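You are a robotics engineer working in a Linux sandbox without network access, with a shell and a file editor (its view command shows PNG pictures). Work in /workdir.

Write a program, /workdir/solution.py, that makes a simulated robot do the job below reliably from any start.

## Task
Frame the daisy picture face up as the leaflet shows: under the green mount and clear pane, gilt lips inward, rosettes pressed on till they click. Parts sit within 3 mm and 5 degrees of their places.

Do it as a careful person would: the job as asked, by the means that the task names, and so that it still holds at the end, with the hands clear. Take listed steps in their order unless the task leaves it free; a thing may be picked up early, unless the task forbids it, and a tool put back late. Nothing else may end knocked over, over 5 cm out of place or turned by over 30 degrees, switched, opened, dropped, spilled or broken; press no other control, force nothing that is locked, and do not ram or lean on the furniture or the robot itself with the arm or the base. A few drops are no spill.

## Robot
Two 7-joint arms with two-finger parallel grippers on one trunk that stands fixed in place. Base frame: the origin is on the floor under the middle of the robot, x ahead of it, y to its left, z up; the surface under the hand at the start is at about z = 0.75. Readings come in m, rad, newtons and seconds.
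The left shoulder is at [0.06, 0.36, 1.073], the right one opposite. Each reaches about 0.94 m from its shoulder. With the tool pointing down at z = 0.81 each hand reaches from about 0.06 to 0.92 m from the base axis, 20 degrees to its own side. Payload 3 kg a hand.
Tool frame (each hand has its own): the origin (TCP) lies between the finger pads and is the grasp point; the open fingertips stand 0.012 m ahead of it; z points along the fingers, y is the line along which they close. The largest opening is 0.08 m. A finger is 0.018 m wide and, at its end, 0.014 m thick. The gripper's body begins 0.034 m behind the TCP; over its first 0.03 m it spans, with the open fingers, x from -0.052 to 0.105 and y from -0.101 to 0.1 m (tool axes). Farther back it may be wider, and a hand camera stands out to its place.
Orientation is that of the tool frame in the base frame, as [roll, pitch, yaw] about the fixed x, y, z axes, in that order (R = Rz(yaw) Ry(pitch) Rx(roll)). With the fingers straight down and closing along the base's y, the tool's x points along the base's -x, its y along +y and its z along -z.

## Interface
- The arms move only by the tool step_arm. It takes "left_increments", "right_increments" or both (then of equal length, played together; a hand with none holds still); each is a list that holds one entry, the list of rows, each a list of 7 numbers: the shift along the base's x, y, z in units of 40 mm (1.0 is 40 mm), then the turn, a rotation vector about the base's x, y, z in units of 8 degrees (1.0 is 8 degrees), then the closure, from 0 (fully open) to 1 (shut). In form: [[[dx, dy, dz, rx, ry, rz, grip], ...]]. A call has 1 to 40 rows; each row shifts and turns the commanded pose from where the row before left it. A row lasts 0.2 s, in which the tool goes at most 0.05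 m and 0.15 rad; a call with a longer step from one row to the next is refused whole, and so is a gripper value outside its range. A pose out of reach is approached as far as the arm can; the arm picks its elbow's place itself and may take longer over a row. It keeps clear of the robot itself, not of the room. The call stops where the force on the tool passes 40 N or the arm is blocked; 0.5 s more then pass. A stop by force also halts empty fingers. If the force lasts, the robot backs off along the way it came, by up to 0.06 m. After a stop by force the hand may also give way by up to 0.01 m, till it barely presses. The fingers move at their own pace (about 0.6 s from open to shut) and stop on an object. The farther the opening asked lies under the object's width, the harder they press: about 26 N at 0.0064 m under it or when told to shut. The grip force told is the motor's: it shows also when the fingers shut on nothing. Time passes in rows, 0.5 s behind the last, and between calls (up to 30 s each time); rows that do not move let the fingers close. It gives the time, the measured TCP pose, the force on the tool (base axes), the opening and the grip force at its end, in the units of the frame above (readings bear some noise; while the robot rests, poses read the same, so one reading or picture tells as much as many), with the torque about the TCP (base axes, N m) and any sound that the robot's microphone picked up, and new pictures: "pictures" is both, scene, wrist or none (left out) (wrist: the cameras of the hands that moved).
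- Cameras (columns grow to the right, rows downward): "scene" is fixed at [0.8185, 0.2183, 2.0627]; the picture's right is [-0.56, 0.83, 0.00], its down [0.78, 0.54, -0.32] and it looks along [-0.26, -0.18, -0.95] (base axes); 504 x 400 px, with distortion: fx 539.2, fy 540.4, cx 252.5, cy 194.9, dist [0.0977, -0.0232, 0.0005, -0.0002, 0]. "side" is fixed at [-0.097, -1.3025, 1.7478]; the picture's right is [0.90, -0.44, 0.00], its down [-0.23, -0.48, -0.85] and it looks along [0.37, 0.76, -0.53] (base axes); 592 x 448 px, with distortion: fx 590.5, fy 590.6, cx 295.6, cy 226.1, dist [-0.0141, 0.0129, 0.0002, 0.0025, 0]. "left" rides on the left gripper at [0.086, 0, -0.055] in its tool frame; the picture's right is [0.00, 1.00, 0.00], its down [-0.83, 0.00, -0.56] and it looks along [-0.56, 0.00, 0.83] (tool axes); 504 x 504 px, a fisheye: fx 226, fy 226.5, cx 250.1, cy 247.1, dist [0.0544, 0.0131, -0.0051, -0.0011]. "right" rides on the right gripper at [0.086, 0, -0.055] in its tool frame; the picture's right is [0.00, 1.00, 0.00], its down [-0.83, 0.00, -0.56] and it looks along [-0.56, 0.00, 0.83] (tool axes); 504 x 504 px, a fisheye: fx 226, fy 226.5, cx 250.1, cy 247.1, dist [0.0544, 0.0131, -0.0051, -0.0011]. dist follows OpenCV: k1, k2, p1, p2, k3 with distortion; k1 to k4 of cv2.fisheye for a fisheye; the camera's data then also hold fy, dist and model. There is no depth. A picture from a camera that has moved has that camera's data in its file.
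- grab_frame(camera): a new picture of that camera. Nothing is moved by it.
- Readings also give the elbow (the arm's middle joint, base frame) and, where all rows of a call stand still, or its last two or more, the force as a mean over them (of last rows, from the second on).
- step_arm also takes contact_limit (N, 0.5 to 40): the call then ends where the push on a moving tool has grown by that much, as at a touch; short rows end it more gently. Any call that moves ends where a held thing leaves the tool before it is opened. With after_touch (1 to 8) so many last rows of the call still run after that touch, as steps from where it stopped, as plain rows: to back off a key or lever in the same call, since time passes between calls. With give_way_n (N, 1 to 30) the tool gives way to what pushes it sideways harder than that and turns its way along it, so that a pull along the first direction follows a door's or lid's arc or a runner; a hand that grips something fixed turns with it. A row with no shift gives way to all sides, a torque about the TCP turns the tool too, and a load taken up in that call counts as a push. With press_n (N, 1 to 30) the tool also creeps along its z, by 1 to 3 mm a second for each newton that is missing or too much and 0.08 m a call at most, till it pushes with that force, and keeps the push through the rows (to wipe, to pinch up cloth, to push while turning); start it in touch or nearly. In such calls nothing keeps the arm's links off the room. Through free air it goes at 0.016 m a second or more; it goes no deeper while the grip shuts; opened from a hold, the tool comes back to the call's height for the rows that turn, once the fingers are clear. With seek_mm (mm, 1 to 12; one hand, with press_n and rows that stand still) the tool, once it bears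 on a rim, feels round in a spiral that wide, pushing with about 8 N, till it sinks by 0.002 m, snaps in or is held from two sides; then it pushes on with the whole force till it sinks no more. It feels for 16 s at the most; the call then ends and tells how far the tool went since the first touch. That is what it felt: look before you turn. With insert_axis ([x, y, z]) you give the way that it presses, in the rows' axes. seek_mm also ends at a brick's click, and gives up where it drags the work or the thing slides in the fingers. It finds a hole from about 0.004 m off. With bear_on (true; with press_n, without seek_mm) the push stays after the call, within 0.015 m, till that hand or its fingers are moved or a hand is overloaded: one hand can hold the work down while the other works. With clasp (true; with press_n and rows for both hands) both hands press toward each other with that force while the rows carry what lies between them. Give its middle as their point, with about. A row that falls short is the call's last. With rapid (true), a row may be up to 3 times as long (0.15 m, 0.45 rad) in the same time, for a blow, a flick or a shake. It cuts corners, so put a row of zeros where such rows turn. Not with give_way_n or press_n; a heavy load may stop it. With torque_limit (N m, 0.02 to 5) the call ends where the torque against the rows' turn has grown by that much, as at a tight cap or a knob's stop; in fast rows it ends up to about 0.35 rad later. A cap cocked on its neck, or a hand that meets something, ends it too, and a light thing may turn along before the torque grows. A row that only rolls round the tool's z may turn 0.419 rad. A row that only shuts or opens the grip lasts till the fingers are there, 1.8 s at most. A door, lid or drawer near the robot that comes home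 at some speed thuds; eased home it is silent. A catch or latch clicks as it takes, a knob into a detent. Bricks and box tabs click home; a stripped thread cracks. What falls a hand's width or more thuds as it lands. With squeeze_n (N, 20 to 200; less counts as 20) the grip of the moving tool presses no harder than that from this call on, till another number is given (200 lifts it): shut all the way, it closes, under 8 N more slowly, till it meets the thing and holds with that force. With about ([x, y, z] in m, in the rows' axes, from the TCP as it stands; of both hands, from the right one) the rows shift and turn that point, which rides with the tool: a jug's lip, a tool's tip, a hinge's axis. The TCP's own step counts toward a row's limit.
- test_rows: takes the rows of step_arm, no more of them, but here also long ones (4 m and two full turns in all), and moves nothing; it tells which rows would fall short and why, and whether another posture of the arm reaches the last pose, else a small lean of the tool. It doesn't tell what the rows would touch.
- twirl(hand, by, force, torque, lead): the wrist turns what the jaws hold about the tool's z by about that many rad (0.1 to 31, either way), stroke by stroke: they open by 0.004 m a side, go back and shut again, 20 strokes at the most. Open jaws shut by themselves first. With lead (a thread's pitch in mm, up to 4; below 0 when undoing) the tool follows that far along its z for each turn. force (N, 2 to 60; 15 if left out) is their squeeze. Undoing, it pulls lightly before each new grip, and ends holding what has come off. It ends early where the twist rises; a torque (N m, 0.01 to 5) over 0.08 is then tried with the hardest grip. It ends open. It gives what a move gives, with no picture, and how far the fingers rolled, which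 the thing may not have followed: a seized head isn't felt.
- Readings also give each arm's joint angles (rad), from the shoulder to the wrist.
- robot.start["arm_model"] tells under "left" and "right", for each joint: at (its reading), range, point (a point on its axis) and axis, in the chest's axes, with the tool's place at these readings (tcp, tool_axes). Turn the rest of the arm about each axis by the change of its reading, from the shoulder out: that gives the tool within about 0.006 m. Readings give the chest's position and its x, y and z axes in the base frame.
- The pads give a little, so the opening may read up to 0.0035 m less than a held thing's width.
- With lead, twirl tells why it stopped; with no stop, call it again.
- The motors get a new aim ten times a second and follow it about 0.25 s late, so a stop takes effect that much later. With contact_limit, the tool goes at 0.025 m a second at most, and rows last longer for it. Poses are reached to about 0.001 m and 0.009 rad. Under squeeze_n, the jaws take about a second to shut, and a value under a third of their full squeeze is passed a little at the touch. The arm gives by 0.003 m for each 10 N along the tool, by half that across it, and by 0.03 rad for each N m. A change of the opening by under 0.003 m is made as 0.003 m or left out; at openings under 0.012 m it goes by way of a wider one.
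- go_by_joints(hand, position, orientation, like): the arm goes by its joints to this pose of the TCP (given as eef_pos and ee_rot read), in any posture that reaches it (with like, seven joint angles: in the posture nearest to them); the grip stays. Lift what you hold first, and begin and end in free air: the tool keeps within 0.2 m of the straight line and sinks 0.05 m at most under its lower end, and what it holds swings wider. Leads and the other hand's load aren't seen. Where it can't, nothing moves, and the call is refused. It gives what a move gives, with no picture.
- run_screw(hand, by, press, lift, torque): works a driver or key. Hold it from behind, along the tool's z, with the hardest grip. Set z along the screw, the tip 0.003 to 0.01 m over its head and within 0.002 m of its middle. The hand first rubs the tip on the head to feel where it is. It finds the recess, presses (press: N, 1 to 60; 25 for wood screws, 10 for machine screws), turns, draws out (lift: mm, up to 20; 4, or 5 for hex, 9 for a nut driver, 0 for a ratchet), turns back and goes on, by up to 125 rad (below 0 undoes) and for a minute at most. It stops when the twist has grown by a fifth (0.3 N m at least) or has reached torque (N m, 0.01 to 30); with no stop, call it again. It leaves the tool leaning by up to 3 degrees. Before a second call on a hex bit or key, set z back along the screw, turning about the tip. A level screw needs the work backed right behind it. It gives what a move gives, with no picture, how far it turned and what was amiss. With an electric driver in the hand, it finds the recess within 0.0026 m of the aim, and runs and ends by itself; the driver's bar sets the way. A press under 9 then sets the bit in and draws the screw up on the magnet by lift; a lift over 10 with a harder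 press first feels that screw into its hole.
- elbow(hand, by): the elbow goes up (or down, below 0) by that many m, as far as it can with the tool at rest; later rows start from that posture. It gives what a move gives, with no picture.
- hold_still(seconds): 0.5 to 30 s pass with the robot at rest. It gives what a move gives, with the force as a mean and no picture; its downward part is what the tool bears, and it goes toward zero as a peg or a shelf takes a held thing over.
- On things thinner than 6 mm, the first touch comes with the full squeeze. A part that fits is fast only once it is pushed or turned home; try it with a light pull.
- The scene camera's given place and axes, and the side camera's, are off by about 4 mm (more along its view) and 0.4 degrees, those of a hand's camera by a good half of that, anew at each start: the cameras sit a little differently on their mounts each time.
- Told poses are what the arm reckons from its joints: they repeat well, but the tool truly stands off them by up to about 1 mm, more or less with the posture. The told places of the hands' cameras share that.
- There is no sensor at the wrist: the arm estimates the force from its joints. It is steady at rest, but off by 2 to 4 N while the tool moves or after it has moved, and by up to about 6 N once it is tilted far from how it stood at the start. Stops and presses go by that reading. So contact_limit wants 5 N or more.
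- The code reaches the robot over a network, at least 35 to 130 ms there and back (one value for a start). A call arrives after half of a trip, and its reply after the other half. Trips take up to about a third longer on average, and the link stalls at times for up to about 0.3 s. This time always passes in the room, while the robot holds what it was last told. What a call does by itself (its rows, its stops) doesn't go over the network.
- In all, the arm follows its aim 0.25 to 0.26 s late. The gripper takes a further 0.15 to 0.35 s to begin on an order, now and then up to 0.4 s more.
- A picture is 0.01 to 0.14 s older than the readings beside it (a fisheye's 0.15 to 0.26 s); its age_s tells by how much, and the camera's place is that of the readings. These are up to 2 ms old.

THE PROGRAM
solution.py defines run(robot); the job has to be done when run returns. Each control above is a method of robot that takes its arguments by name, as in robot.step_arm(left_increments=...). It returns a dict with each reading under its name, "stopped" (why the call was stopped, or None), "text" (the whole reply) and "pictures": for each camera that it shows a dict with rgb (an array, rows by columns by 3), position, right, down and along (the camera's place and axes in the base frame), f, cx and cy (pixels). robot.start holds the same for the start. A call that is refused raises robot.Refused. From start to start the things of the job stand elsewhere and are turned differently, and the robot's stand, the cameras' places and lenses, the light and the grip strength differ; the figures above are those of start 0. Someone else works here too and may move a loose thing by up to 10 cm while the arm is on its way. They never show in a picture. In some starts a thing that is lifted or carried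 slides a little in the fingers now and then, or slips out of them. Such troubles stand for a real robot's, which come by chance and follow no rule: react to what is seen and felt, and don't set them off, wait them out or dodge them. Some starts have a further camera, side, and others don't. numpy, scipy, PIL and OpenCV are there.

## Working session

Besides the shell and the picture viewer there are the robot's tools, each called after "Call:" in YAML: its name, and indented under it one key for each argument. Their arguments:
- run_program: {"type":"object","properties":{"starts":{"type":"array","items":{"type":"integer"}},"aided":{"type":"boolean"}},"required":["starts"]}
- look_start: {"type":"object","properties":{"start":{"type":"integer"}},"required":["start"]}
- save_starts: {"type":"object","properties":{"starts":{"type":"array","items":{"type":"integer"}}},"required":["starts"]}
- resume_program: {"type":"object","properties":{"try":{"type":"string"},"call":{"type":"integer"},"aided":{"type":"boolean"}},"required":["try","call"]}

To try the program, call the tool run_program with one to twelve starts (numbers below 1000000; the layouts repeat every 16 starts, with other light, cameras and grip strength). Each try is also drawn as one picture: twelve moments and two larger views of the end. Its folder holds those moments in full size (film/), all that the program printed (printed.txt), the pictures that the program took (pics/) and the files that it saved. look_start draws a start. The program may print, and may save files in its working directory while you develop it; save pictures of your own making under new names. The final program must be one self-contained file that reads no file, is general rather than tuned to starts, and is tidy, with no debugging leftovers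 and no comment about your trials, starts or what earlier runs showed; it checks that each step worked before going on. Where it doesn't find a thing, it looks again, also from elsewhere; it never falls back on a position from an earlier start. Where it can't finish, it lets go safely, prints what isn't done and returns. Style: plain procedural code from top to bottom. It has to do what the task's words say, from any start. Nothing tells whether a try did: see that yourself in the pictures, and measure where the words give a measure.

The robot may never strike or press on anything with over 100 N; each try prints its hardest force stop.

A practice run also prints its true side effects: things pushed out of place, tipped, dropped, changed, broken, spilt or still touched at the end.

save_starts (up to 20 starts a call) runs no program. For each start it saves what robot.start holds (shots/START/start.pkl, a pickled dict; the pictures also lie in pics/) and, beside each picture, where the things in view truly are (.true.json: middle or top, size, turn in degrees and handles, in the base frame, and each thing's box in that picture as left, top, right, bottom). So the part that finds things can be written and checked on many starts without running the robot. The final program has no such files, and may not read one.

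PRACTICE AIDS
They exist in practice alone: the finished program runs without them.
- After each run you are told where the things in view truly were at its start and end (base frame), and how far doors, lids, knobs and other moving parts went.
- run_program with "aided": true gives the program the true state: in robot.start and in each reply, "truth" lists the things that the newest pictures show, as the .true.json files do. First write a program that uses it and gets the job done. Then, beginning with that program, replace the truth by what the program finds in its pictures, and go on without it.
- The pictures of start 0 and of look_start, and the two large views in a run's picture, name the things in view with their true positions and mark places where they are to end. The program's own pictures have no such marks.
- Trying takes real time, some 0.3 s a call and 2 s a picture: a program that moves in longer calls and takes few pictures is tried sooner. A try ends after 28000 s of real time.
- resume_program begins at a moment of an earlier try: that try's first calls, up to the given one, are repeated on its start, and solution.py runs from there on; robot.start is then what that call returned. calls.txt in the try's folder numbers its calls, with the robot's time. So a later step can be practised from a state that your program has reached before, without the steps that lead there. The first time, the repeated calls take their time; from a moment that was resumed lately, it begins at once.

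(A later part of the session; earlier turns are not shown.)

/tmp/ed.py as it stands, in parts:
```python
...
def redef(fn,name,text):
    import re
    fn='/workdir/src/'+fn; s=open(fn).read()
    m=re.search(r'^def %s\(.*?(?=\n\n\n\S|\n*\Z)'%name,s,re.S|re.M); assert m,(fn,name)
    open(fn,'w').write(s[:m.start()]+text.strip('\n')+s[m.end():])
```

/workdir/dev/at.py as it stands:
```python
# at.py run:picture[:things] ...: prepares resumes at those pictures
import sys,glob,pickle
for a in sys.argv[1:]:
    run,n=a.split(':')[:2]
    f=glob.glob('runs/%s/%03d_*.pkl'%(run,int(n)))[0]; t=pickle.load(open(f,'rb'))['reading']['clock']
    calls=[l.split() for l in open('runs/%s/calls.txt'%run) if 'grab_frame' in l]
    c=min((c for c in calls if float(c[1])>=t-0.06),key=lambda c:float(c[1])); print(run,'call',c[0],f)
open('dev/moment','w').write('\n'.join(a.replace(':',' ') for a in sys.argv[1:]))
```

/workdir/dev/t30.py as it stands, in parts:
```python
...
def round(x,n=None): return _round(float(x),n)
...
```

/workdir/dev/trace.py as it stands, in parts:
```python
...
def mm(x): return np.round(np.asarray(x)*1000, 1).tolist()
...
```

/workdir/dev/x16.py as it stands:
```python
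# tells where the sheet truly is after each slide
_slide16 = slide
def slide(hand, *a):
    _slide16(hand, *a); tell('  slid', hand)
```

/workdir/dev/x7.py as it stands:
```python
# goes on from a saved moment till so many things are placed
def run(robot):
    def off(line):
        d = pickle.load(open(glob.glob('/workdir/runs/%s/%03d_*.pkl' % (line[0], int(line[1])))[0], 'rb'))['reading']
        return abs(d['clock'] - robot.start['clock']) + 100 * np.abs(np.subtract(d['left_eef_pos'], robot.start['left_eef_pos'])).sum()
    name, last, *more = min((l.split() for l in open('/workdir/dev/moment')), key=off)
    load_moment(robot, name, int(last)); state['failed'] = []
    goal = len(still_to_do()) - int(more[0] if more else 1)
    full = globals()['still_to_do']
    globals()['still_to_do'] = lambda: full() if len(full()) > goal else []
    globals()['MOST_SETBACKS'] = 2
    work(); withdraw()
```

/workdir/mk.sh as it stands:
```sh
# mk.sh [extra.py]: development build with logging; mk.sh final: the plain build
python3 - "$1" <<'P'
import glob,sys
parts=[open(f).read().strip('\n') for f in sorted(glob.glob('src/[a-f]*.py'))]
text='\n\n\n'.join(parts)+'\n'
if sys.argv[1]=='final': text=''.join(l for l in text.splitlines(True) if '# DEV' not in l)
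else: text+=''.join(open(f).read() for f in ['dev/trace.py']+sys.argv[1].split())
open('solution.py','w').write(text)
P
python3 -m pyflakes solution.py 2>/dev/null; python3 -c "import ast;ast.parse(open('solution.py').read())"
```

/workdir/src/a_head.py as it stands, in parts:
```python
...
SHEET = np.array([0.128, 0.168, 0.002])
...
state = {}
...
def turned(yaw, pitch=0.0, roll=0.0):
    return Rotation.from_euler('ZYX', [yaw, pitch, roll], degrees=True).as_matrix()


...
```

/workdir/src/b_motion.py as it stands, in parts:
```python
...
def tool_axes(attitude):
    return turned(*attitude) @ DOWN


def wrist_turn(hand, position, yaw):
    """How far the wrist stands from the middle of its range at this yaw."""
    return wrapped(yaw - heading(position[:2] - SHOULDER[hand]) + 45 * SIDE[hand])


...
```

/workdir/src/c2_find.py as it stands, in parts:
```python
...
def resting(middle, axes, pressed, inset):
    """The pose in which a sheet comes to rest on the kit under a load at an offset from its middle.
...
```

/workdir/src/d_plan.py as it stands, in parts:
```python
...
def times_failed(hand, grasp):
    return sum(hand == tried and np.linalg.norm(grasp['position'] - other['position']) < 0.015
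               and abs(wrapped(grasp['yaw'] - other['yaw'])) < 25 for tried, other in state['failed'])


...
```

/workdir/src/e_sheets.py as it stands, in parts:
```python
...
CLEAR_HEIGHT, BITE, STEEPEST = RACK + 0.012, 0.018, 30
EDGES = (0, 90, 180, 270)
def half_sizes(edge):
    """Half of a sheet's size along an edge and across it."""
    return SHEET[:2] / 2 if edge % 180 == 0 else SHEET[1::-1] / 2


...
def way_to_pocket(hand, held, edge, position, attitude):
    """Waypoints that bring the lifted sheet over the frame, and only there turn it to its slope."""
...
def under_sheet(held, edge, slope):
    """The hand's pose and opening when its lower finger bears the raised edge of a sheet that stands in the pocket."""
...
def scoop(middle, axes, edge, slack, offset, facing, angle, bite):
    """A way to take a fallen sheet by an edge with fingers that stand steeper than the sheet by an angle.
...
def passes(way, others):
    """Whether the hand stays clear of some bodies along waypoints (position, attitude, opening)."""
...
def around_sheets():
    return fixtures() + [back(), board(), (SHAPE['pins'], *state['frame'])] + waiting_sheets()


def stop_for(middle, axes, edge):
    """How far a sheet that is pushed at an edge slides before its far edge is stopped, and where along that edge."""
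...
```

```bash
cd /workdir && for r in 021_start118 019_start16 020_start12 020_start0 020_start15 019_start27; do echo $r; ls runs/$r/*.pkl | sed 's/.*\///' | sed -n 9,22p | tr '\n' ' '; echo; done
```

```text
021_start118
008_find_racked_sheet.pkl 009_look_at_held_sheet.pkl 010_put_in_sheet.pkl 011_find_racked_sheet.pkl 012_check_frame.pkl 013_check_frame.pkl 014_find_racked_sheet.pkl 015_find_racked_sheet.pkl 016_find_racked_sheet.pkl 017_find_fallen_sheet.pkl 018_find_fallen_sheet.pkl 019_find_fallen_sheet.pkl 020_check_frame.pkl 021_check_frame.pkl 
019_start16
008_find_racked_sheet.pkl 009_look_at_held_sheet.pkl 010_put_in_sheet.pkl 011_find_racked_sheet.pkl 012_look_at_held_sheet.pkl 013_put_in_sheet.pkl 014_find_racked_sheet.pkl 015_find_racked_sheet.pkl 016_find_racked_sheet.pkl 017_find_racked_sheet.pkl 018_find_fallen_sheet.pkl 019_find_fallen_sheet.pkl 020_find_fallen_sheet.pkl 021_look_at_held_sheet.pkl 
020_start12
008_find_racked_sheet.pkl 009_look_at_held_sheet.pkl 010_put_in_sheet.pkl 011_find_racked_sheet.pkl 012_find_racked_sheet.pkl 013_find_racked_sheet.pkl 014_find_racked_sheet.pkl 015_find_fallen_sheet.pkl 016_find_fallen_sheet.pkl 017_find_fallen_sheet.pkl 018_look_at_held_sheet.pkl 019_put_in_sheet.pkl 
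020_start0
008_find_racked_sheet.pkl 009_find_racked_sheet.pkl 010_find_racked_sheet.pkl 011_find_racked_sheet.pkl 012_find_fallen_sheet.pkl 013_find_fallen_sheet.pkl 014_find_fallen_sheet.pkl 015_find_racked_sheet.pkl 016_find_racked_sheet.pkl 017_find_racked_sheet.pkl 018_find_fallen_sheet.pkl 019_find_fallen_sheet.pkl 020_find_fallen_sheet.pkl 021_find_fallen_sheet.pkl 
020_start15
008_find_racked_sheet.pkl 009_look_at_held_sheet.pkl 010_put_in_sheet.pkl 011_find_racked_sheet.pkl 012_find_racked_sheet.pkl 013_find_racked_sheet.pkl 014_find_racked_sheet.pkl 015_find_fallen_sheet.pkl 016_find_fallen_sheet.pkl 017_find_fallen_sheet.pkl 018_find_fallen_sheet.pkl 019_find_fallen_sheet.pkl 020_find_fallen_sheet.pkl 021_find_racked_sheet.pkl 
019_start27
008_find_racked_sheet.pkl 009_look_at_held_sheet.pkl 010_put_in_sheet.pkl 011_find_racked_sheet.pkl 012_find_racked_sheet.pkl 013_find_racked_sheet.pkl 014_find_racked_sheet.pkl 015_find_fallen_sheet.pkl 016_find_fallen_sheet.pkl 017_find_fallen_sheet.pkl 018_find_racked_sheet.pkl 019_find_racked_sheet.pkl 020_find_racked_sheet.pkl 021_find_fallen_sheet.pkl 
```

```bash
cd /workdir && python3 dev/at.py 021_start118:13 019_start16:15 020_start12:11 020_start15:12 019_start27:12 020_start0:9
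```

```text
021_start118 call 87 runs/021_start118/013_check_frame.pkl
019_start16 call 126 runs/019_start16/015_find_racked_sheet.pkl
020_start12 call 76 runs/020_start12/011_find_racked_sheet.pkl
020_start15 call 90 runs/020_start15/012_find_racked_sheet.pkl
019_start27 call 91 runs/019_start27/012_find_racked_sheet.pkl
020_start0 call 55 runs/020_start0/009_find_racked_sheet.pkl
```

Call:
resume_program:
  try: "021_start118"
  call: 87

```text
start 118: the program ran to its end; ended at 437 s after 139 calls; force stops 0; side effects: none; picture: runs/072_start118/film.png
truly, at the start (base frame, m): frame back middle [0.525, 0.07, 0.775], turned -90.0 degrees; finished daisy picture middle [0.515, 0.269, 0.851], turned 90.0 degrees; window mount middle [0.515, 0.324, 0.851], turned -90.0 degrees; acrylic pane middle [0.515, 0.369, 0.851], turned 90.0 degrees; long frame rail middle [0.638, -0.241, 0.769], turned 76.0 degrees; long frame rail middle [0.525, -0.165, 0.769], turned -90.0 degrees; short frame rail middle [0.47, -0.165, 0.769], turned -90.0 degrees; short frame rail middle [0.415, -0.165, 0.769], turned -90.0 degrees; corner rosette middle [0.654, 0.416, 0.756], turned -40.0 degrees; corner rosette middle [0.391, 0.102, 0.768], turned -90.0 degrees; corner rosette middle [0.356, 0.029, 0.768], turned 116.0 degrees; corner rosette middle [0.382, -0.064, 0.768], turned -60.0 degrees; leaflet middle [0.772, 0.07, 0.895], turned -90.0 degrees; framing drawing board middle [0.615, 0.07, 0.773], turned -90.0 degrees
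truly, at the end (base frame, m): frame back middle [0.525, 0.07, 0.775], turned -90.0 degrees; finished daisy picture middle [0.525, 0.069, 0.769], turned -90.0 degrees; window mount middle [0.481, 0.263, 0.782], turned -91.0 degrees; acrylic pane middle [0.515, 0.368, 0.851], turned 90.0 degrees; long frame rail middle [0.638, -0.241, 0.769], turned 76.0 degrees; long frame rail middle [0.525, -0.165, 0.769], turned -90.0 degrees; short frame rail middle [0.47, -0.165, 0.769], turned -90.0 degrees; short frame rail middle [0.415, -0.165, 0.769], turned -90.0 degrees; corner rosette middle [0.654, 0.416, 0.756], turned -40.0 degrees; corner rosette middle [0.391, 0.102, 0.768], turned -90.0 degrees; corner rosette middle [0.356, 0.029, 0.768], turned 116.0 degrees; corner rosette middle [0.382, -0.064, 0.768], turned -60.0 degrees; daisy card set middle [0.64, -0.607, 0.759], turned -93.0 degrees; teal gift box left front ear middle [0.659, -0.709, 0.751], turned to 0.0 degrees (shut 90.0, open 0.0)
truly, parts that move: teal gift box left front ear turns from 90 (shut) to 0 (open) degrees: 0 at the start, 0 to 0 on the way, 0 at the end
Setback: the fingers did not shut on the sheet
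Setback: the fingers did not shut on the sheet
Setback: the fingers did not shut on the sheet
```

Call:
resume_program:
  try: "019_start16"
  call: 126

```text
start 16: the program ran to its end; ended at 884 s after 283 calls; force stops 0; side effects: none; picture: runs/073_start16/film.png
truly, at the start (base frame, m): frame back middle [0.625, -0.03, 0.775], turned -90.0 degrees; finished daisy picture middle [0.615, 0.169, 0.851], turned 90.0 degrees; window mount middle [0.615, 0.224, 0.851], turned -90.0 degrees; acrylic pane middle [0.615, 0.269, 0.851], turned 90.0 degrees; long frame rail middle [0.68, -0.265, 0.769], turned -90.0 degrees; long frame rail middle [0.518, -0.358, 0.769], turned 176.0 degrees; short frame rail middle [0.563, -0.221, 0.769], turned -100.0 degrees; short frame rail middle [0.515, -0.265, 0.769], turned -90.0 degrees; corner rosette middle [0.446, 0.095, 0.763], turned -108.0 degrees; corner rosette middle [0.447, -0.065, 0.764], turned 141.0 degrees; corner rosette middle [0.634, -0.236, 0.768], turned 4.0 degrees; corner rosette middle [0.467, -0.182, 0.768], turned 103.0 degrees; framing drawing board middle [0.715, -0.03, 0.773], turned -90.0 degrees; leaflet middle [0.872, -0.03, 0.895], turned -90.0 degrees
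truly, at the end (base frame, m): frame back middle [0.625, -0.029, 0.775], turned -90.0 degrees; finished daisy picture middle [0.625, -0.03, 0.769], turned -90.0 degrees; window mount middle [0.625, -0.03, 0.771], turned -90.0 degrees; acrylic pane middle [0.626, -0.029, 0.773], turned -90.0 degrees; long frame rail middle [0.68, -0.265, 0.769], turned -90.0 degrees; long frame rail middle [0.518, -0.358, 0.769], turned 176.0 degrees; short frame rail middle [0.563, -0.221, 0.769], turned -100.0 degrees; short frame rail middle [0.515, -0.265, 0.769], turned -90.0 degrees; corner rosette middle [0.446, 0.095, 0.763], turned -108.0 degrees; corner rosette middle [0.447, -0.065, 0.764], turned 142.0 degrees; corner rosette middle [0.634, -0.236, 0.768], turned 4.0 degrees; corner rosette middle [0.467, -0.182, 0.768], turned 103.0 degrees
Setback: the fallen sheet does not slide to where it can be taken
Setback: the fingers met something beside the fallen sheet
```

Call:
resume_program:
  try: "020_start12"
  call: 76

```text
start 12: the program ran to its end; ended at 224 s after 39 calls; force stops 0; side effects: none; picture: runs/074_start12/film.png
truly, at the start (base frame, m): frame back middle [0.525, -0.08, 0.775], turned -90.0 degrees; finished daisy picture middle [0.515, 0.119, 0.851], turned 90.0 degrees; window mount middle [0.515, 0.174, 0.851], turned -90.0 degrees; acrylic pane middle [0.515, 0.219, 0.851], turned 90.0 degrees; long frame rail middle [0.645, -0.37, 0.769], turned 41.0 degrees; long frame rail middle [0.525, -0.315, 0.769], turned -90.0 degrees; short frame rail middle [0.456, -0.354, 0.769], turned 78.0 degrees; short frame rail middle [0.344, -0.314, 0.757], turned -90.0 degrees; corner rosette middle [0.391, 0.104, 0.768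], turned -76.0 degrees; corner rosette middle [0.349, -0.037, 0.765], turned 59.0 degrees; corner rosette middle [0.359, -0.121, 0.768], turned -110.0 degrees; corner rosette middle [0.479, -0.22, 0.768], turned 52.0 degrees; leaflet middle [0.772, -0.08, 0.895], turned -90.0 degrees; framing drawing board middle [0.615, -0.08, 0.773], turned -90.0 degrees
truly, at the end (base frame, m): frame back middle [0.526, -0.081, 0.775], turned -90.0 degrees; finished daisy picture middle [0.525, -0.081, 0.769], turned -90.0 degrees; window mount middle [0.525, -0.081, 0.771], turned -90.0 degrees; acrylic pane middle [0.515, 0.219, 0.851], turned 90.0 degrees; long frame rail middle [0.645, -0.37, 0.769], turned 41.0 degrees; long frame rail middle [0.525, -0.315, 0.769], turned -90.0 degrees; short frame rail middle [0.456, -0.354, 0.769], turned 78.0 degrees; short frame rail middle [0.344, -0.314, 0.757], turned -90.0 degrees; corner rosette middle [0.391, 0.104, 0.768], turned -76.0 degrees; corner rosette middle [0.349, -0.037, 0.765], turned 59.0 degrees; corner rosette middle [0.359, -0.121, 0.768], turned -110.0 degrees; corner rosette middle [0.479, -0.22, 0.768], turned 52.0 degrees; daisy card set middle [0.64, -0.757, 0.759], turned -93.0 degrees
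```

Call:
resume_program:
  try: "020_start15"
  call: 90

```text
start 15: the program ran to its end; ended at 376 s after 85 calls; force stops 0; side effects: none; picture: runs/075_start15/film.png
truly, at the start (base frame, m): frame back middle [0.675, -0.03, 0.775], turned -90.0 degrees; finished daisy picture middle [0.665, 0.169, 0.851], turned 90.0 degrees; window mount middle [0.665, 0.224, 0.851], turned -90.0 degrees; acrylic pane middle [0.665, 0.269, 0.851], turned 90.0 degrees; long frame rail middle [0.73, -0.265, 0.769], turned -90.0 degrees; long frame rail middle [0.675, -0.265, 0.769], turned -90.0 degrees; short frame rail middle [0.571, -0.207, 0.769], turned -19.0 degrees; short frame rail middle [0.559, -0.327, 0.769], turned 91.0 degrees; corner rosette middle [0.518, 0.056, 0.768], turned 85.0 degrees; corner rosette middle [0.498, 0.008, 0.764], turned -157.0 degrees; corner rosette middle [0.51, -0.087, 0.768], turned 148.0 degrees; corner rosette middle [0.626, -0.276, 0.768], turned 12.0 degrees
truly, at the end (base frame, m): frame back middle [0.676, -0.029, 0.775], turned -90.0 degrees; finished daisy picture middle [0.676, -0.028, 0.769], turned -90.0 degrees; window mount middle [0.676, -0.028, 0.771], turned -90.0 degrees; acrylic pane middle [0.665, 0.269, 0.851], turned 90.0 degrees; long frame rail middle [0.73, -0.265, 0.769], turned -90.0 degrees; long frame rail middle [0.675, -0.265, 0.769], turned -90.0 degrees; short frame rail middle [0.571, -0.207, 0.769], turned -19.0 degrees; short frame rail middle [0.559, -0.327, 0.769], turned 91.0 degrees; corner rosette middle [0.518, 0.056, 0.768], turned 85.0 degrees; corner rosette middle [0.497, 0.008, 0.764], turned -157.0 degrees; corner rosette middle [0.51, -0.087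, 0.768], turned 148.0 degrees; corner rosette middle [0.626, -0.276, 0.768], turned 12.0 degrees
```

Call:
resume_program:
  try: "019_start27"
  call: 91

```text
start 27: the program ran to its end; ended at 633 s after 180 calls; force stops 0; side effects: none; picture: runs/076_start27/film.png
truly, at the start (base frame, m): frame back middle [0.475, -0.08, 0.775], turned -90.0 degrees; finished daisy picture middle [0.465, 0.119, 0.851], turned 90.0 degrees; window mount middle [0.465, 0.174, 0.851], turned -90.0 degrees; acrylic pane middle [0.465, 0.219, 0.851], turned 90.0 degrees; long frame rail middle [0.589, -0.243, 0.769], turned 89.0 degrees; long frame rail middle [0.475, -0.315, 0.769], turned -90.0 degrees; short frame rail middle [0.42, -0.315, 0.769], turned -90.0 degrees; short frame rail middle [0.348, -0.328, 0.769], turned -123.0 degrees; corner rosette middle [0.528, 0.085, 0.768], turned 44.0 degrees; corner rosette middle [0.326, -0.224, 0.768], turned 112.0 degrees; corner rosette middle [0.306, -0.082, 0.768], turned 173.0 degrees; corner rosette middle [0.347, -0.011, 0.768], turned -162.0 degrees; leaflet middle [0.722, -0.08, 0.895], turned -90.0 degrees; framing drawing board middle [0.565, -0.08, 0.773], turned -90.0 degrees
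truly, at the end (base frame, m): frame back middle [0.476, -0.081, 0.775], turned -90.0 degrees; finished daisy picture middle [0.476, -0.081, 0.769], turned -90.0 degrees; window mount middle [0.477, -0.081, 0.771], turned -90.0 degrees; acrylic pane middle [0.466, 0.219, 0.851], turned 90.0 degrees; long frame rail middle [0.589, -0.243, 0.769], turned 89.0 degrees; long frame rail middle [0.475, -0.315, 0.769], turned -90.0 degrees; short frame rail middle [0.42, -0.315, 0.769], turned -90.0 degrees; short frame rail middle [0.348, -0.328, 0.769], turned -123.0 degrees; corner rosette middle [0.528, 0.085, 0.768], turned 44.0 degrees; corner rosette middle [0.326, -0.224, 0.768], turned 112.0 degrees; corner rosette middle [0.306, -0.082, 0.768], turned 173.0 degrees; corner rosette middle [0.347, -0.011, 0.768], turned -163.0 degrees; daisy card set middle [0.59, -0.757, 0.759], turned -93.0 degrees
Setback: the fingers did not shut on the sheet
Setback: the fingers did not shut on the sheet
```

```bash
cd /workdir; for r in 072_start118 073_start16 076_start27; do echo == $r; grep -v "follow" runs/$r/log.txt | cut -c1-170; done
```

```text
== 072_start118
 176.9 racked False
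 186.1   fallen 0.88 0 [-35.6, 203.1, 20.2] [  4.  -11.5   9.2]
 197.8   plan left [[-10.2, -11.8, 0.0]] [-84.   0.   0.] [-27.9, 130.4, 8.6] 0.04
 215.8    touch slide [1.0, 0.1, 5.1] [-1.7, -0.3, 0.0]
 240.3   fallen 0.86 0 [-42.5, 192.3, 13.4] [ 3.3 -0.2 13. ]
 252.5   plan right 90 [90, 0.05, 1, 42, 0.018, True, 0.0] [ 93. -13. -48.]
 266.1    free take_fallen [0.4, 0.2, -0.0] [-1.3, -1.8, -0.9]
 275.9   swung 0.0
 278.7 RAISE next_step Setback('the fingers did not shut on the sheet')
 303.0 racked False
 312.8   fallen 0.87 0 [-44.0, 194.5, 13.2] [-1.4 -0.3 12.9]
 323.2    refused right [490.9, 94.6, 814.8] [ 90.   0. -36.] 22 (row 4: the arm would meet the other arm; short by 0.156 m and 0.0 rad; another posture of
 323.2    refused left [490.9, 94.6, 814.8] [-90.   0.  36.] 22 (row 3: joint 4 at its end (1 is at the shoulder); short by 0.053 m and 0.384 rad; another
 323.2    refused left [491.0, 119.8, 814.8] [-90.   0.  36.] 22 (row 3: the arm would meet the robot's body; short by 0.027 m and 0.209 rad; another postu
 323.2   plan right 90 [90, 0.05, 1, 60, 0.018, True, 0.0] [ 89. -13. -30.]
 337.9    free take_fallen [0.0, -0.6, -0.4] [-1.3, -0.5, -1.0]
 353.6   swung 0.0
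 356.4 RAISE next_step Setback('the fingers did not shut on the sheet')
 379.4 racked False
 388.8   fallen 0.87 0 [-43.7, 193.0, 13.1] [-1.2 -0.2 13. ]
 400.1    refused right [491.1, 94.6, 814.8] [ 90.   0. -36.] 22 (row 4: the arm would meet the other arm; short by 0.155 m and 0.0 rad; another posture of
 400.1    refused left [491.1, 94.6, 814.8] [-90.   0.  36.] 22 (row 3: joint 4 at its end (1 is at the shoulder); short by 0.052 m and 0.384 rad; another
 400.1    refused left [491.2, 119.8, 814.8] [-90.   0.  36.] 22 (row 3: joint 4 at its end (1 is at the shoulder); short by 0.025 m and 0.192 rad; another
 400.1   plan right 90 [90, 0.025, 1, 54, 0.012, True, 0.0] [ 89. -13. -36.]
 415.9    free take_fallen [0.3, -0.3, -0.8] [-1.0, -0.8, -1.5]
 428.6   swung 0.0
 431.4 RAISE next_step Setback('the fingers did not shut on the sheet')
== 073_start16
 253.8 racked False
 263.8   fallen 0.90 0 [8.4, 391.4, 6.0] [ -6.3  -0.  -16.4]
 272.1   plan left [[-8.7, -79.5, 0.0]] [264.   0.   0.] [16.5, 462.0, -14.9] 0.04
 294.7    touch slide [0.1, 1.1, 13.6] [-1.3, 0.9, 0.5]
 325.6   fallen 0.93 0 [3.1, 344.4, 14.7] [  0.1   0.  -22.6]
 334.8   plan left [[-20.7, -20.7, 0.0]] [270.   0.   0.] [3.3, 412.7, -13.7] 0.04
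 356.8    touch slide [0.0, -0.2, 14.9] [-0.1, 1.5, 1.6]
 384.5   fallen 0.93 0 [-15.8, 343.3, 14.8] [  0.1   0.1 -23. ]
 396.9   plan left [[0.0, -29.3, 0.0]] [90.  0.  0.] [-15.6, 411.4, -14.0] 0.04
 419.2    touch slide [0.2, 0.5, 15.0] [-1.2, -0.4, 1.2]
 446.7   fallen 0.96 0 [-15.3, 342.8, 15.4] [  0.    0.1 -23. ]
 456.3    refused right [608.5, 364.4, 773.3] [90.  0.  0.] 3 (row 2: the arm is stretched; short by 0.138 m and 0.227 rad; no clear posture reaches the
 456.3    refused right [608.5, 350.4, 773.3] [90.  0.  0.] 3 (row 2: the arm is stretched; short by 0.138 m and 0.227 rad; no clear posture reaches the
 456.3   plan left [[-20.7, -20.7, 0.0]] [270.   0.   0.] [-15.2, 410.9, -13.5] 0.04
 478.9    touch slide [0.4, 0.6, 14.4] [-1.7, -0.7, 1.1]
 507.2   fallen 0.88 0 [-33.3, 344.6, 14.8] [  0.    0.  -22.7]
 517.8   plan left [[0.0, -15.6, 0.0]] [90.  0.  0.] [-33.1, 412.8, -13.8] 0.04
 533.6    touch slide [0.4, -0.4, 15.3] [0.2, 2.6, 0.4]
 548.5 RAISE next_step Setback('the fallen sheet does not slide to where it can be taken')
 574.2 racked False
 584.9   fallen 0.90 0 [-33.5, 342.3, 15.4] [  0.    0.1 -23.1]
 595.0    refused right [590.2, 364.3, 773.2] [90.  0.  0.] 3 (row 2: the arm is stretched; short by 0.125 m and 0.209 rad; no clear posture reaches the
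 595.0    refused right [579.1, 368.9, 773.2] [90.  0.  0.] 3 (row 2: the arm is stretched; short by 0.125 m and 0.209 rad; no clear posture reaches the
 595.0   plan left [[-20.7, -20.7, 0.0]] [270.   0.   0.] [-33.4, 410.4, -13.6] 0.04
 621.7    touch slide [0.8, 0.7, 14.4] [-0.4, 0.4, 2.8]
 649.3   fallen 0.88 0 [-51.8, 344.3, 14.9] [ -0.    0.1 -22.6]
 662.4   plan left [[-0.0, -15.6, 0.0]] [90.  0.  0.] [-51.5, 412.6, -13.6] 0.04
 676.5    touch slide [0.5, 0.5, 14.7] [-0.2, -0.7, 1.1]
 703.7   fallen 0.92 0 [-51.5, 330.9, 19.2] [  0.    0.1 -25.8]
 715.0   plan right 180 [180, 0.054, 1, 6, 0.007, False, 0.0] [-180.   -0.  -58.]
 730.3    TEXT take_fallen ['right hand out of reach, approached as far as the arm can: row 11 (row 11: joint 1, 2 at its end (1 is at the ']
 730.3    free take_fallen [0.7, -21.1, 12.1] [-2.8, -4.0, 1.2]
 733.6 RAISE next_step Setback('the fingers met something beside the fallen sheet')
 764.2 racked False
 774.9   fallen 0.93 0 [-51.6, 331.0, 19.4] [  0.    0.1 -25.8]
 785.3    refused left [679.6, 23.3, 821.5] [-180.    0.   36.] 22 (row 12: the arm is stretched; short by 0.033 m and 0.0 rad; another posture of the arm re
 785.3   plan right 180 [180, 0.054, -1, 6, 0.007, False, 0.0] [ 0.  0. 58.]
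 799.5    free take_fallen [0.7, -0.5, -0.1] [-2.4, -2.2, 0.1]
 805.3   swung 1.0
 818.7   sheet in hand 0.75 [-4.1, -10.1, 0.1] [ 0.  -0.  -2.4] [0.1, -1.4, -0.6]
 828.4    free stand_in_pocket [0.2, 0.1, -0.1] [-2.2, -2.4, -0.2]
 865.4   felt -0.6
 873.3   felt -0.5
 877.7   twist 2.0 0.46
 877.7   twist -2.6 0.50
== 076_start27
 185.6 racked False
 196.2   fallen 0.86 0 [-30.2, 193.7, 20.4] [  4.5 -10.3   9.9]
 210.7   plan left [[-13.6, -1.1, -0.0]] [-84.   0.   0.] [-22.6, 121.2, 7.9] 0.04
 235.2    touch slide [1.4, -0.8, 4.6] [-0.1, -0.1, 0.6]
 261.1   fallen 0.85 0 [-41.9, 191.8, 13.6] [ 4.  -0.5 12.7]
 281.3   fallen 0.89 0 [-41.8, 191.6, 13.7] [ 4.1 -0.2 13. ]
 310.6   plan right 90 [90, 0.05, 1, 48, 0.018, True, 0.0] [ 94. -13. -42.]
 323.2    free take_fallen [0.6, 0.1, -0.8] [-0.4, -3.2, -0.6]
 334.6   swung 0.0
 337.4 RAISE next_step Setback('the fingers did not shut on the sheet')
 363.6 racked False
 373.4   fallen 0.86 0 [-43.2, 193.6, 13.5] [ 1.3 -0.1 12.7]
 393.6   fallen 0.89 0 [-43.2, 193.5, 13.8] [ 1.2 -0.1 12.9]
 420.7   plan right 90 [90, 0.025, 1, 36, 0.007, True, 0.0] [ 91. -13. -54.]
 436.0    free take_fallen [0.5, 0.9, 0.4] [0.9, -2.3, -2.9]
 444.4   swung 0.0
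 447.2 RAISE next_step Setback('the fingers did not shut on the sheet')
 472.9 racked False
 482.7   fallen 0.85 0 [-35.0, 191.9, 23.7] [ 1.5 24.9  1.1]
 503.4   fallen 0.83 0 [-34.9, 191.7, 23.9] [ 1.4 24.5  1.1]
 534.0   plan right 90 [90, 0.0, 1, 12, 0.018, True, 0.0] [ 91.  -1. -53.]
 546.1    free take_fallen [0.7, -0.0, -0.2] [-0.7, -1.5, -0.7]
 551.4   swung 2.2
 565.1   sheet in hand 0.97 [1.5, 3.5, 0.0] [ 0.   0.  -0.4] [1.1, -1.3, -0.1]
 575.3    free stand_in_pocket [-0.1, 0.5, 0.8] [-1.0, -1.6, -0.4]
 615.0   felt -0.1
 622.7   felt -0.0
 627.0   twist -0.0 0.91
 627.0   twist -0.1 0.91
```

```bash
cd /workdir && for r in 074_start12 075_start15; do echo == $r; grep -v "follow" runs/$r/log.txt | cut -c1-170; done; grep -h -A6 "plan .*\[\(0\|90\|180\|270\), " runs/0[2-6]*/log.txt | grep "plan\|swung" | cut -c1-120 | head -70
```

```text
== 074_start12
 148.3 racked ([-10.2, 253.6, 83.0], np.float64(87.0))
 154.9    free take_from_rack [-0.3, -0.7, -1.0] [0.9, -1.2, 0.4]
 168.6   sheet in hand 0.84 [0.1, -0.5, 0.2] [-0.1 -0.  -0.5] [0.9, -0.4, 0.1]
 177.3    free stand_in_pocket [-0.3, -0.9, 0.7] [1.6, 1.8, 0.9]
 203.1   felt 0.0
 211.2   felt -0.2
 215.5   twist -0.1 0.96
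 215.5   twist -0.1 0.96
== 075_start15
 180.5 racked False
 189.9   fallen 0.90 0 [21.2, 53.5, 10.9] [-7.  -3.2  3.3]
 205.1   plan left [[6.0, 48.4, 0.0]] [-97.   0.   0.] [11.8, -19.8, 6.7] 0.04
 226.1    touch slide [-0.2, -1.2, 8.5] [-1.5, -0.6, 1.3]
 253.0   fallen 0.90 0 [31.0, 94.9, 10.7] [-10.3  -3.4  -7.6]
 269.1    refused left [674.9, 23.6, 820.3] [  0.   0. -36.] 22 (row 15: the arm is stretched; short by 0.004 m and 0.0 rad; another posture of the arm re
 269.1   plan right 180 [180, 0.0, 1, 42, 0.007, True, 0.003] [170.   3. -40.]
 284.7    free take_fallen [0.4, -0.2, 0.0] [0.4, 1.0, -1.9]
 299.3   swung 1.3
 310.3   sheet in hand 0.88 [-4.9, -3.0, -0.4] [ 0.1 -0.   3.2] [1.1, 0.2, 1.6]
 320.0    free stand_in_pocket [-0.8, 0.6, -0.7] [0.2, 0.7, -2.1]
 358.3   felt -0.4
 366.0   felt -0.5
 370.1   twist -0.2 0.90
 370.1   twist -0.3 0.91
 333.7   plan left 0 [0, 0.0, 1.0, 64.0, 0.007] [  0.  -0. -20.]
 355.4   swung 1.6
 145.7   plan right 90 [90, 0.025, 1.0, 32.0, 0.007] [ 82. -32. -58.]
 165.5   swung 1.0
 200.9   plan left 0 [0, 0.0, 1.0, 64.0, 0.012] [ -3.  -0. -19.]
 224.3   swung 1.6
 292.2   plan left 0 [0, 0.0, 1.0, 64.0, 0.012] [ -0.  -1. -19.]
 315.3   swung 0.0
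 264.7   plan left 0 [0, 0.038, 1.0, 64.0, 0.012] [ -7.  -3. -22.]
 286.0   swung 0.0
 438.7   plan left 0 [0, 0.038, 1.0, 64.0, 0.018] [-10.  -3. -21.]
 459.8   swung 0.0
 504.8   plan right 90 [90, 0.05, 1.0, 64.0, 0.007] [ 78.  -4. -29.]
 526.6   swung 0.0
 419.6   plan left 0 [0, 0.0, 1.0, 64.0, 0.007] [ -2.  -1. -21.]
 442.9   swung 1.9
 261.5   plan right 90 [90, 0.025, 1.0, 64.0, 0.007] [ 89. -10. -35.]
 286.1   swung 0.0
 330.8   plan right 90 [90, 0.05, 1.0, 64.0, 0.007] [ 86. -11. -34.]
 356.3   swung 0.0
 475.4   plan right 90 [90, 0.05, 1.0, 40.0, 0.018] [ 88. -24. -50.]
 494.1   swung 0.0
 286.4   plan right 180 [180, -0.019, 1.0, 48.0, 0.012, np.False_, True] [172.   5. -35.]
 317.0   swung 1.3
 258.1   plan right 90 [90, 0.05, 1.0, 60.0, 0.007, np.False_, False] [ 91. -10. -39.]
 287.8   swung 0.0
 391.6   plan right 90 [90, 0.025, 1.0, 60.0, 0.012, False, True] [ 86. -13. -30.]
 421.5   swung 0.0
 489.8   plan right 90 [90, 0.0, 1.0, 18.0, 0.018, np.False_, True] [ 90.  -0. -46.]
 506.6   swung 2.0
 297.8   plan left 0 [0, 0.019, 1.0, 54.0, 0.007, False, True] [ -0.  -1. -29.]
 329.5   swung 0.0
 199.7   plan right 90 [90, 0.025, 1.0, 54.0, 0.012, np.False_, False] [ 90. -13. -36.]
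 227.8   swung 0.0
 277.6   plan right 90 [90, -0.05, 1.0, 42.0, 0.018, np.False_, False] [ 82. -10. -36.]
 301.1   swung 0.0
 349.3   plan right 90 [90, -0.05, 1.0, 42.0, 0.018, np.False_, False] [ 86.  -9. -37.]
 371.3   swung 0.0
 208.3   plan right 90 [90, 0.025, 1.0, 54.0, 0.012, np.False_, False] [ 90. -13. -36.]
 239.3   swung 0.0
 208.1   plan right 90 [90, 0.025, 1.0, 44.0, 0.007, np.False_, False] [ 90. -13. -46.]
 237.7   swung 0.0
```

```bash
cd /workdir && python3 - <<'E'
exec(open('/tmp/ed.py').read())
redef('e_sheets.py','scoops','''def hinged(middle, axes, edge, offset):
    """The pose from which a sheet swings up when it is raised at a spot on an edge, as a far edge that hangs first sinks."""
    across, own = half_sizes(edge)[1], axes @ turned(edge)
    (sunk, sunk_axes), _ = resting(middle, axes, -0.97 * across * own[:, 1], 0.0015)
    along, outward, _ = (sunk_axes @ turned(edge)).T
    if (sunk - across * outward)[2] > (middle - across * own[:, 1])[2] - 0.004 or along @ own[:, 0] < 0.9:
        return middle, own
    rim, foot = middle + own @ [offset, across, 0], middle + own @ [offset, -across, 0]
    normal = np.cross(along, rim - [*foot[:2], (sunk + offset * along - across * outward)[2]])
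    normal /= np.linalg.norm(normal)
    own = np.column_stack([along, np.cross(normal, along), normal])
    return rim - own @ [offset, across, 0], own


def scoops(middle, axes, sure=True):
    """The scoops for which the hand has room, least askew first, each with a hand and the pocket's edge to go to.

    A steep finger pushes a sheet away, so a scoop is sure only if the finger lies flat or the sheet is stopped behind it.
    """
    room, options = around_sheets(), []
    for edge, share in product(EDGES, (0, 0.3, -0.3, 0.6, -0.6, 0.85, -0.85)):
        offset = share * half_sizes(edge)[0]
        for pose, angles in (((middle, axes @ turned(edge)), (0, 6)), (hinged(middle, axes, edge, offset), range(12, 66, 6))):
            slack, met = stop_for(*pose, edge)
            stopped = (met < offset + 0.02).any() and (met > offset - 0.02).any()
            for angle, facing, bite in product(angles, (1, -1), (BITE, 0.012, 0.007)):
                _, flatness, descent = pose[1][2] @ tool_axes((0, 0, angle - 90))
                if descent < -0.3 and (not sure or stopped or angle < 10 or abs(flatness) > np.cos(np.radians(STEEPEST))):
                    options.append((angle + 300 * abs(offset) - 2500 * bite, edge, (*pose, edge, slack, offset, facing, angle, bite)))
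    for _, edge, option in sorted(options, key=lambda option: option[0]):
        plan = scoop(*option)
        plan['grasp'] = {'position': plan['swing'][0][0], 'yaw': plan['swing'][0][1][0]}
        if not (passes(plan['approach'][::-1], room) and passes(plan['swing'], room)):
            continue
        for hand, goal in (('left', 0), ('right', 90), ('left', 90), ('right', 180)):
            fitting = (edge - goal) % (360 if state['laid'] == 0 else 180) == 0
            if fitting and not times_failed(hand, plan['grasp']):
                onward = [(*pose, SHEET[2]) for pose in way_to_pocket(hand, plan['held'], goal, *plan['swing'][-1][:2])]
                onward += [under_sheet(plan['held'], goal, slope) for slope in (39, 22, 7)]
                wrist = max(abs(wrist_turn(hand, point, turn[0])) for point, turn, _ in (onward[0], onward[-1]))
                if wrist < 140 and passes(plan['swing'][-1:] + onward[:-1], room):
                    plan['option'] = [edge, *np.round(option[4:], 3).tolist(), mm(np.linalg.norm(option[3])), mm(option[0] - middle)]  # DEV
                    yield dict(plan, hand=hand, edge=goal, way=plan['approach'] + plan['swing'] + onward)
''')
E
sh mk.sh "dev/x4.py dev/x7.py dev/x16.py"; awk 'length>132 && !/# DEV/ {print FILENAME": "FNR": "length}' src/*.py; time python3 dev/t21.py
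```

```text
src/e_sheets.py: 179: 134multiprocessing.pool.RemoteTraceback: 
"""
Traceback (most recent call last):
  File "/workdir/dev/t21.py", line 24, in one
    p=next(g,None)
  File "<string>", line 192, in scoops
NameError: name 'mm' is not defined. Did you mean: 'mp'?
"""

The above exception was the direct cause of the following exception:

Traceback (most recent call last):
  File "/workdir/dev/t21.py", line 29, in <module>
    for s in P.imap(one,cases()): print(s,flush=True)
             ~~~~~~^^^^^^^^^^^^^
NameError: name 'mm' is not defined

real	0m3.692s
user	0m3.055s
sys	0m0.714s
```

```bash
cd /workdir && python3 - <<'E'
exec(open('/tmp/ed.py').read())
redef('e_sheets.py','scoops','''def scoop_options(middle, axes, sure):
    """What a scoop may be made with, each with a cost that is lowest for a deep, straight bite at the middle of an edge.

    A steep finger pushes a sheet away, so a scoop is sure only if the finger lies flat or the sheet is stopped behind it.
    """
    for edge, share in product(EDGES, (0, 0.3, -0.3, 0.6, -0.6, 0.85, -0.85)):
        offset = share * half_sizes(edge)[0]
        for pose, angles in (((middle, axes @ turned(edge)), (0, 6)), (hinged(middle, axes, edge, offset), range(12, 66, 6))):
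            slack, met = stop_for(*pose, edge)
            stopped = (met < offset + 0.02).any() and (met > offset - 0.02).any()
            for angle, facing, bite in product(angles, (1, -1), (BITE, 0.012, 0.007)):
                _, flatness, descent = pose[1][2] @ tool_axes((0, 0, angle - 90))
                if descent < -0.3 and (not sure or stopped or angle < 10 or abs(flatness) > np.cos(np.radians(STEEPEST))):
                    yield angle + 300 * abs(offset) - 2500 * bite, edge, (*pose, edge, slack, offset, facing, angle, bite)


def scoops(middle, axes, sure=True):
    """The scoops for which the hand has room, best first, each with a hand and the pocket's edge to go to."""
    room = around_sheets()
    for _, edge, option in sorted(scoop_options(middle, axes, sure), key=lambda option: option[0]):
        plan = scoop(*option)
        plan['grasp'] = {'position': plan['swing'][0][0], 'yaw': plan['swing'][0][1][0]}
        if not (passes(plan['approach'][::-1], room) and passes(plan['swing'], room)):
            continue
        for hand, goal in (('left', 0), ('right', 90), ('left', 90), ('right', 180)):
            fitting = (edge - goal) % (360 if state['laid'] == 0 else 180) == 0
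            if fitting and not times_failed(hand, plan['grasp']):
                onward = [(*pose, SHEET[2]) for pose in way_to_pocket(hand, plan['held'], goal, *plan['swing'][-1][:2])]
                onward += [under_sheet(plan['held'], goal, slope) for slope in (39, 22, 7)]
                wrist = max(abs(wrist_turn(hand, point, turn[0])) for point, turn, _ in (onward[0], onward[-1]))
                if wrist < 140 and passes(plan['swing'][-1:] + onward[:-1], room):
                    plan['option'] = [edge, *np.round(option[4:], 3).tolist(), round(1000 * float(np.linalg.norm(option[3]))), np.round(1000 * (option[0] - middle)).tolist()]  # DEV
                    yield dict(plan, hand=hand, edge=goal, way=plan['approach'] + plan['swing'] + onward)
''')
E
sh mk.sh "dev/x4.py dev/x7.py dev/x16.py"; awk 'length>132 && !/# DEV/ {print FILENAME": "FNR": "length}' src/*.py; time python3 dev/t21.py
```

```text
018_start15 L2 [-8, 183, 26, -1, 0, 16]: scoop left [0, 0.0, 1.0, 24.0, 0.018, 3, [0.0, 0.0, 0.0]] 1s
018_start16 L2 [7, 386, 6, -5, 0, -17]: nudge left ([-49.0, 4.0, 0.0], [13.0, 456.0, -15.0], [265.0, 0.0, 0.0]) 121s
018_start19 L1 [5, 192, 22, 1, 9, 10]: nudge left ([-0.0, 14.0, 0.0], [5.0, 120.0, 8.0], [-90.0, 0.0, 0.0]) 10s
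018_start20 L1 [-12, 260, 98, 0, 0, 56]: unsure right [90, 0.0, 1.0, 36.0, 0.018, 0, [0.0, 0.0, 0.0]] 18s
018_start23 L0 [-10, 228, 104, 0, 0, 65]: unsure left [0, 0.0, 1.0, 36.0, 0.018, 0, [0.0, 0.0, 0.0]] 16s
018_start27 L0 [12, 119, 22, -6, -4, 11]: nudge left ([2.0, 16.0, 0.0], [5.0, 46.0, 9.0], [-95.0, 0.0, 0.0]) 11s
018_start28 L0 [-9, 181, 38, 0, 0, 31]: unsure right [90, 0.025, 1.0, 30.0, 0.018, 0, [0.0, 0.0, 0.0]] 2s
019_start15 L0 [5, 185, 38, -6, 0, 31]: unsure right [90, -0.025, 1.0, 42.0, 0.018, 0, [-4.0, 15.0, -15.0]] 5s
019_start20 L2 [-1, -1, 6, 0, 0, 0]: in pocket
019_start27 L1 [-30, 194, 20, 4, -10, 10]: nudge left ([-14.0, -1.0, -0.0], [-22.0, 121.0, 8.0], [-84.0, 0.0, 0.0]) 15s
019_start28 L0 [15, 114, 18, -13, -5, 8]: nudge left ([-8.0, -5.0, 0.0], [-0.0, 42.0, 8.0], [-102.0, 0.0, 0.0]) 4s
020_start0 L0 [0, 65, 13, 0, 0, 8]: home left ([1.0, -67.0, 0.0], [0.0, -8.0, 3.0], [-90.0, 0.0, 0.0]) 0s
020_start1 L2 [0, 15, 10, 0, 0, 4]: home left ([-0.0, -17.0, 0.0], [0.0, -59.0, 5.0], [-90.0, 0.0, 0.0]) 0s
020_start15 L1 [21, 54, 12, -7, -4, 3]: nudge left ([6.0, 48.0, 0.0], [11.0, -19.0, 8.0], [-97.0, 0.0, 0.0]) 10s
020_start2 L0 [8, 25, 12, -4, -7, 2]: nudge left ([29.0, -2.0, 0.0], [-46.0, 29.0, 6.0], [356.0, 0.0, 0.0]) 24s
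020_start3 L1 [-6, 170, 100, 1, 0, -68]: scoop left [180, 0.0, 1.0, 0.0, 0.018, 0, [0.0, 0.0, 0.0]] 0s
021_start109 L1 [0, 3, 13, 0, 0, 4]: home left ([-0.0, -5.0, 0.0], [-2.0, -71.0, 8.0], [-90.0, 0.0, 0.0]) 0s
021_start118 L1 [-35, 203, 21, 4, -11, 9]: nudge left ([-16.0, -1.0, 0.0], [-27.0, 130.0, 9.0], [-84.0, 0.0, 0.0]) 5s
033_start2 L0 [7, 11, 12, -3, 0, 7]: scoop left [0, 0.0, 1.0, 48.0, 0.007, 3, [0.0, 0.0, 0.0]] 3s
034_start14 L2 [13, 14, 12, 0, -1, 7]: nudge left ([21.0, 21.0, 0.0], [14.0, -59.0, 3.0], [-90.0, 0.0, 0.0]) 9s
034_start14 L2 [13, -1, 5, 0, 0, 0]: NONE 10s
035_start15 L1 [23, 64, 11, -7, -3, 4]: nudge2 left ([-2.0, -17.0, 0.0], [13.0, -9.0, 7.0], [-97.0, 0.0, 0.0]) 35s
035_start15 L1 [28, 82, 12, -10, -3, 5]: nudge left ([3.0, 15.0, 0.0], [15.0, 9.0, 6.0], [-100.0, 0.0, 0.0]) 5s
037_start118 L1 [-38, 197, 20, -2, -9, 10]: nudge left ([-5.0, 6.0, -0.0], [-38.0, 124.0, 6.0], [-91.0, 0.0, 0.0]) 7s
037_start118 L1 [-28, 196, 20, -7, -8, 12]: nudge left ([-15.0, 2.0, -0.0], [-34.0, 123.0, 6.0], [-95.0, 0.0, 0.0]) 6s
037_start118 L1 [-27, 190, 28, -2, 0, 24]: nudge left ([-16.0, 1.0, -0.0], [-29.0, 122.0, -2.0], [-92.0, 0.0, 0.0]) 4s
040_start15 L1 [28, 96, 12, -8, -5, -8]: scoop left [180, 0.0, 1.0, 36.0, 0.007, 6, [0.0, -0.0, -3.0]] 2s
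041_start118 L1 [-46, 201, 13, -4, 0, 13]: scoop right [90, 0.05, 1.0, 30.0, 0.012, 3, [1.0, 2.0, -2.0]] 2s
041_start118 L1 [-35, 195, 23, 0, 26, 0]: scoop right [90, 0.0, 1.0, 12.0, 0.018, 0, [0.0, 0.0, 0.0]] 1s
061_start147 L1 [-12, 218, 14, 0, 0, 13]: nudge2 left ([0.0, -25.0, -0.0], [-12.0, 146.0, -3.0], [-90.0, 0.0, 0.0]) 40s
061_start147 L1 [-3, 206, 23, -6, 12, 10]: nudge left ([1.0, 6.0, 0.0], [-13.0, 134.0, 10.0], [82.0, 0.0, 0.0]) 6s
061_start147 L1 [13, 204, 21, -2, 11, 9]: nudge left ([-16.0, 0.0, 0.0], [8.0, 132.0, 9.0], [86.0, 0.0, 0.0]) 6s
061_start147 L1 [31, 206, 14, -2, 0, 13]: nudge2 left ([-0.0, -14.0, -0.0], [29.0, 134.0, -3.0], [-92.0, 0.0, 0.0]) 50s
070_start147 L1 [-11, 194, 14, 0, 0, 13]: nudge left ([-34.0, -35.0, 0.0], [-12.0, 271.0, 28.0], [90.0, -32.0, 0.0]) 56s
070_start147 L1 [-47, 193, 14, 1, 0, 13]: scoop right [90, 0.05, 1.0, 30.0, 0.012, 3, [1.0, 2.0, -2.0]] 3s
071_start147 L1 [-2, 202, 22, 4, 10, 12]: nudge2 left ([-9.0, -10.0, -0.0], [1.0, 129.0, 8.0], [-88.0, 0.0, 0.0]) 64s
071_start147 L1 [8, 189, 28, 2, 0, 23]: nudge2 left ([12.0, 0.0, -0.0], [11.0, 121.0, -1.0], [-88.0, 0.0, 0.0]) 46s
071_start147 L1 [17, 189, 28, 2, 0, 23]: nudge2 left ([-27.0, -1.0, -0.0], [20.0, 121.0, -1.0], [-88.0, 0.0, 0.0]) 43s
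073_start16 L2 [3, 344, 15, 0, 0, -23]: nudge left ([0.0, -16.0, 0.0], [3.0, 413.0, -14.0], [270.0, 0.0, 0.0]) 7s
073_start16 L2 [-16, 343, 15, 0, 0, -23]: nudge left ([-29.0, -0.0, 0.0], [-16.0, 411.0, -14.0], [270.0, 0.0, 0.0]) 14s
073_start16 L2 [-33, 345, 15, 0, 0, -23]: nudge left ([-16.0, 0.0, 0.0], [-33.0, 413.0, -14.0], [270.0, 0.0, 0.0]) 4s
073_start16 L2 [-52, 344, 15, 0, 0, -23]: nudge left ([0.0, -16.0, 0.0], [-52.0, 413.0, -14.0], [270.0, 0.0, 0.0]) 6s
073_start16 L2 [-52, 331, 19, 0, 0, -26]: scoop right [90, -0.071, 1.0, 12.0, 0.012, 0, [2.0, -2.0, 1.0]] 2s
real	5m39.648s
user	11m3.228s
sys	0m1.894s
```

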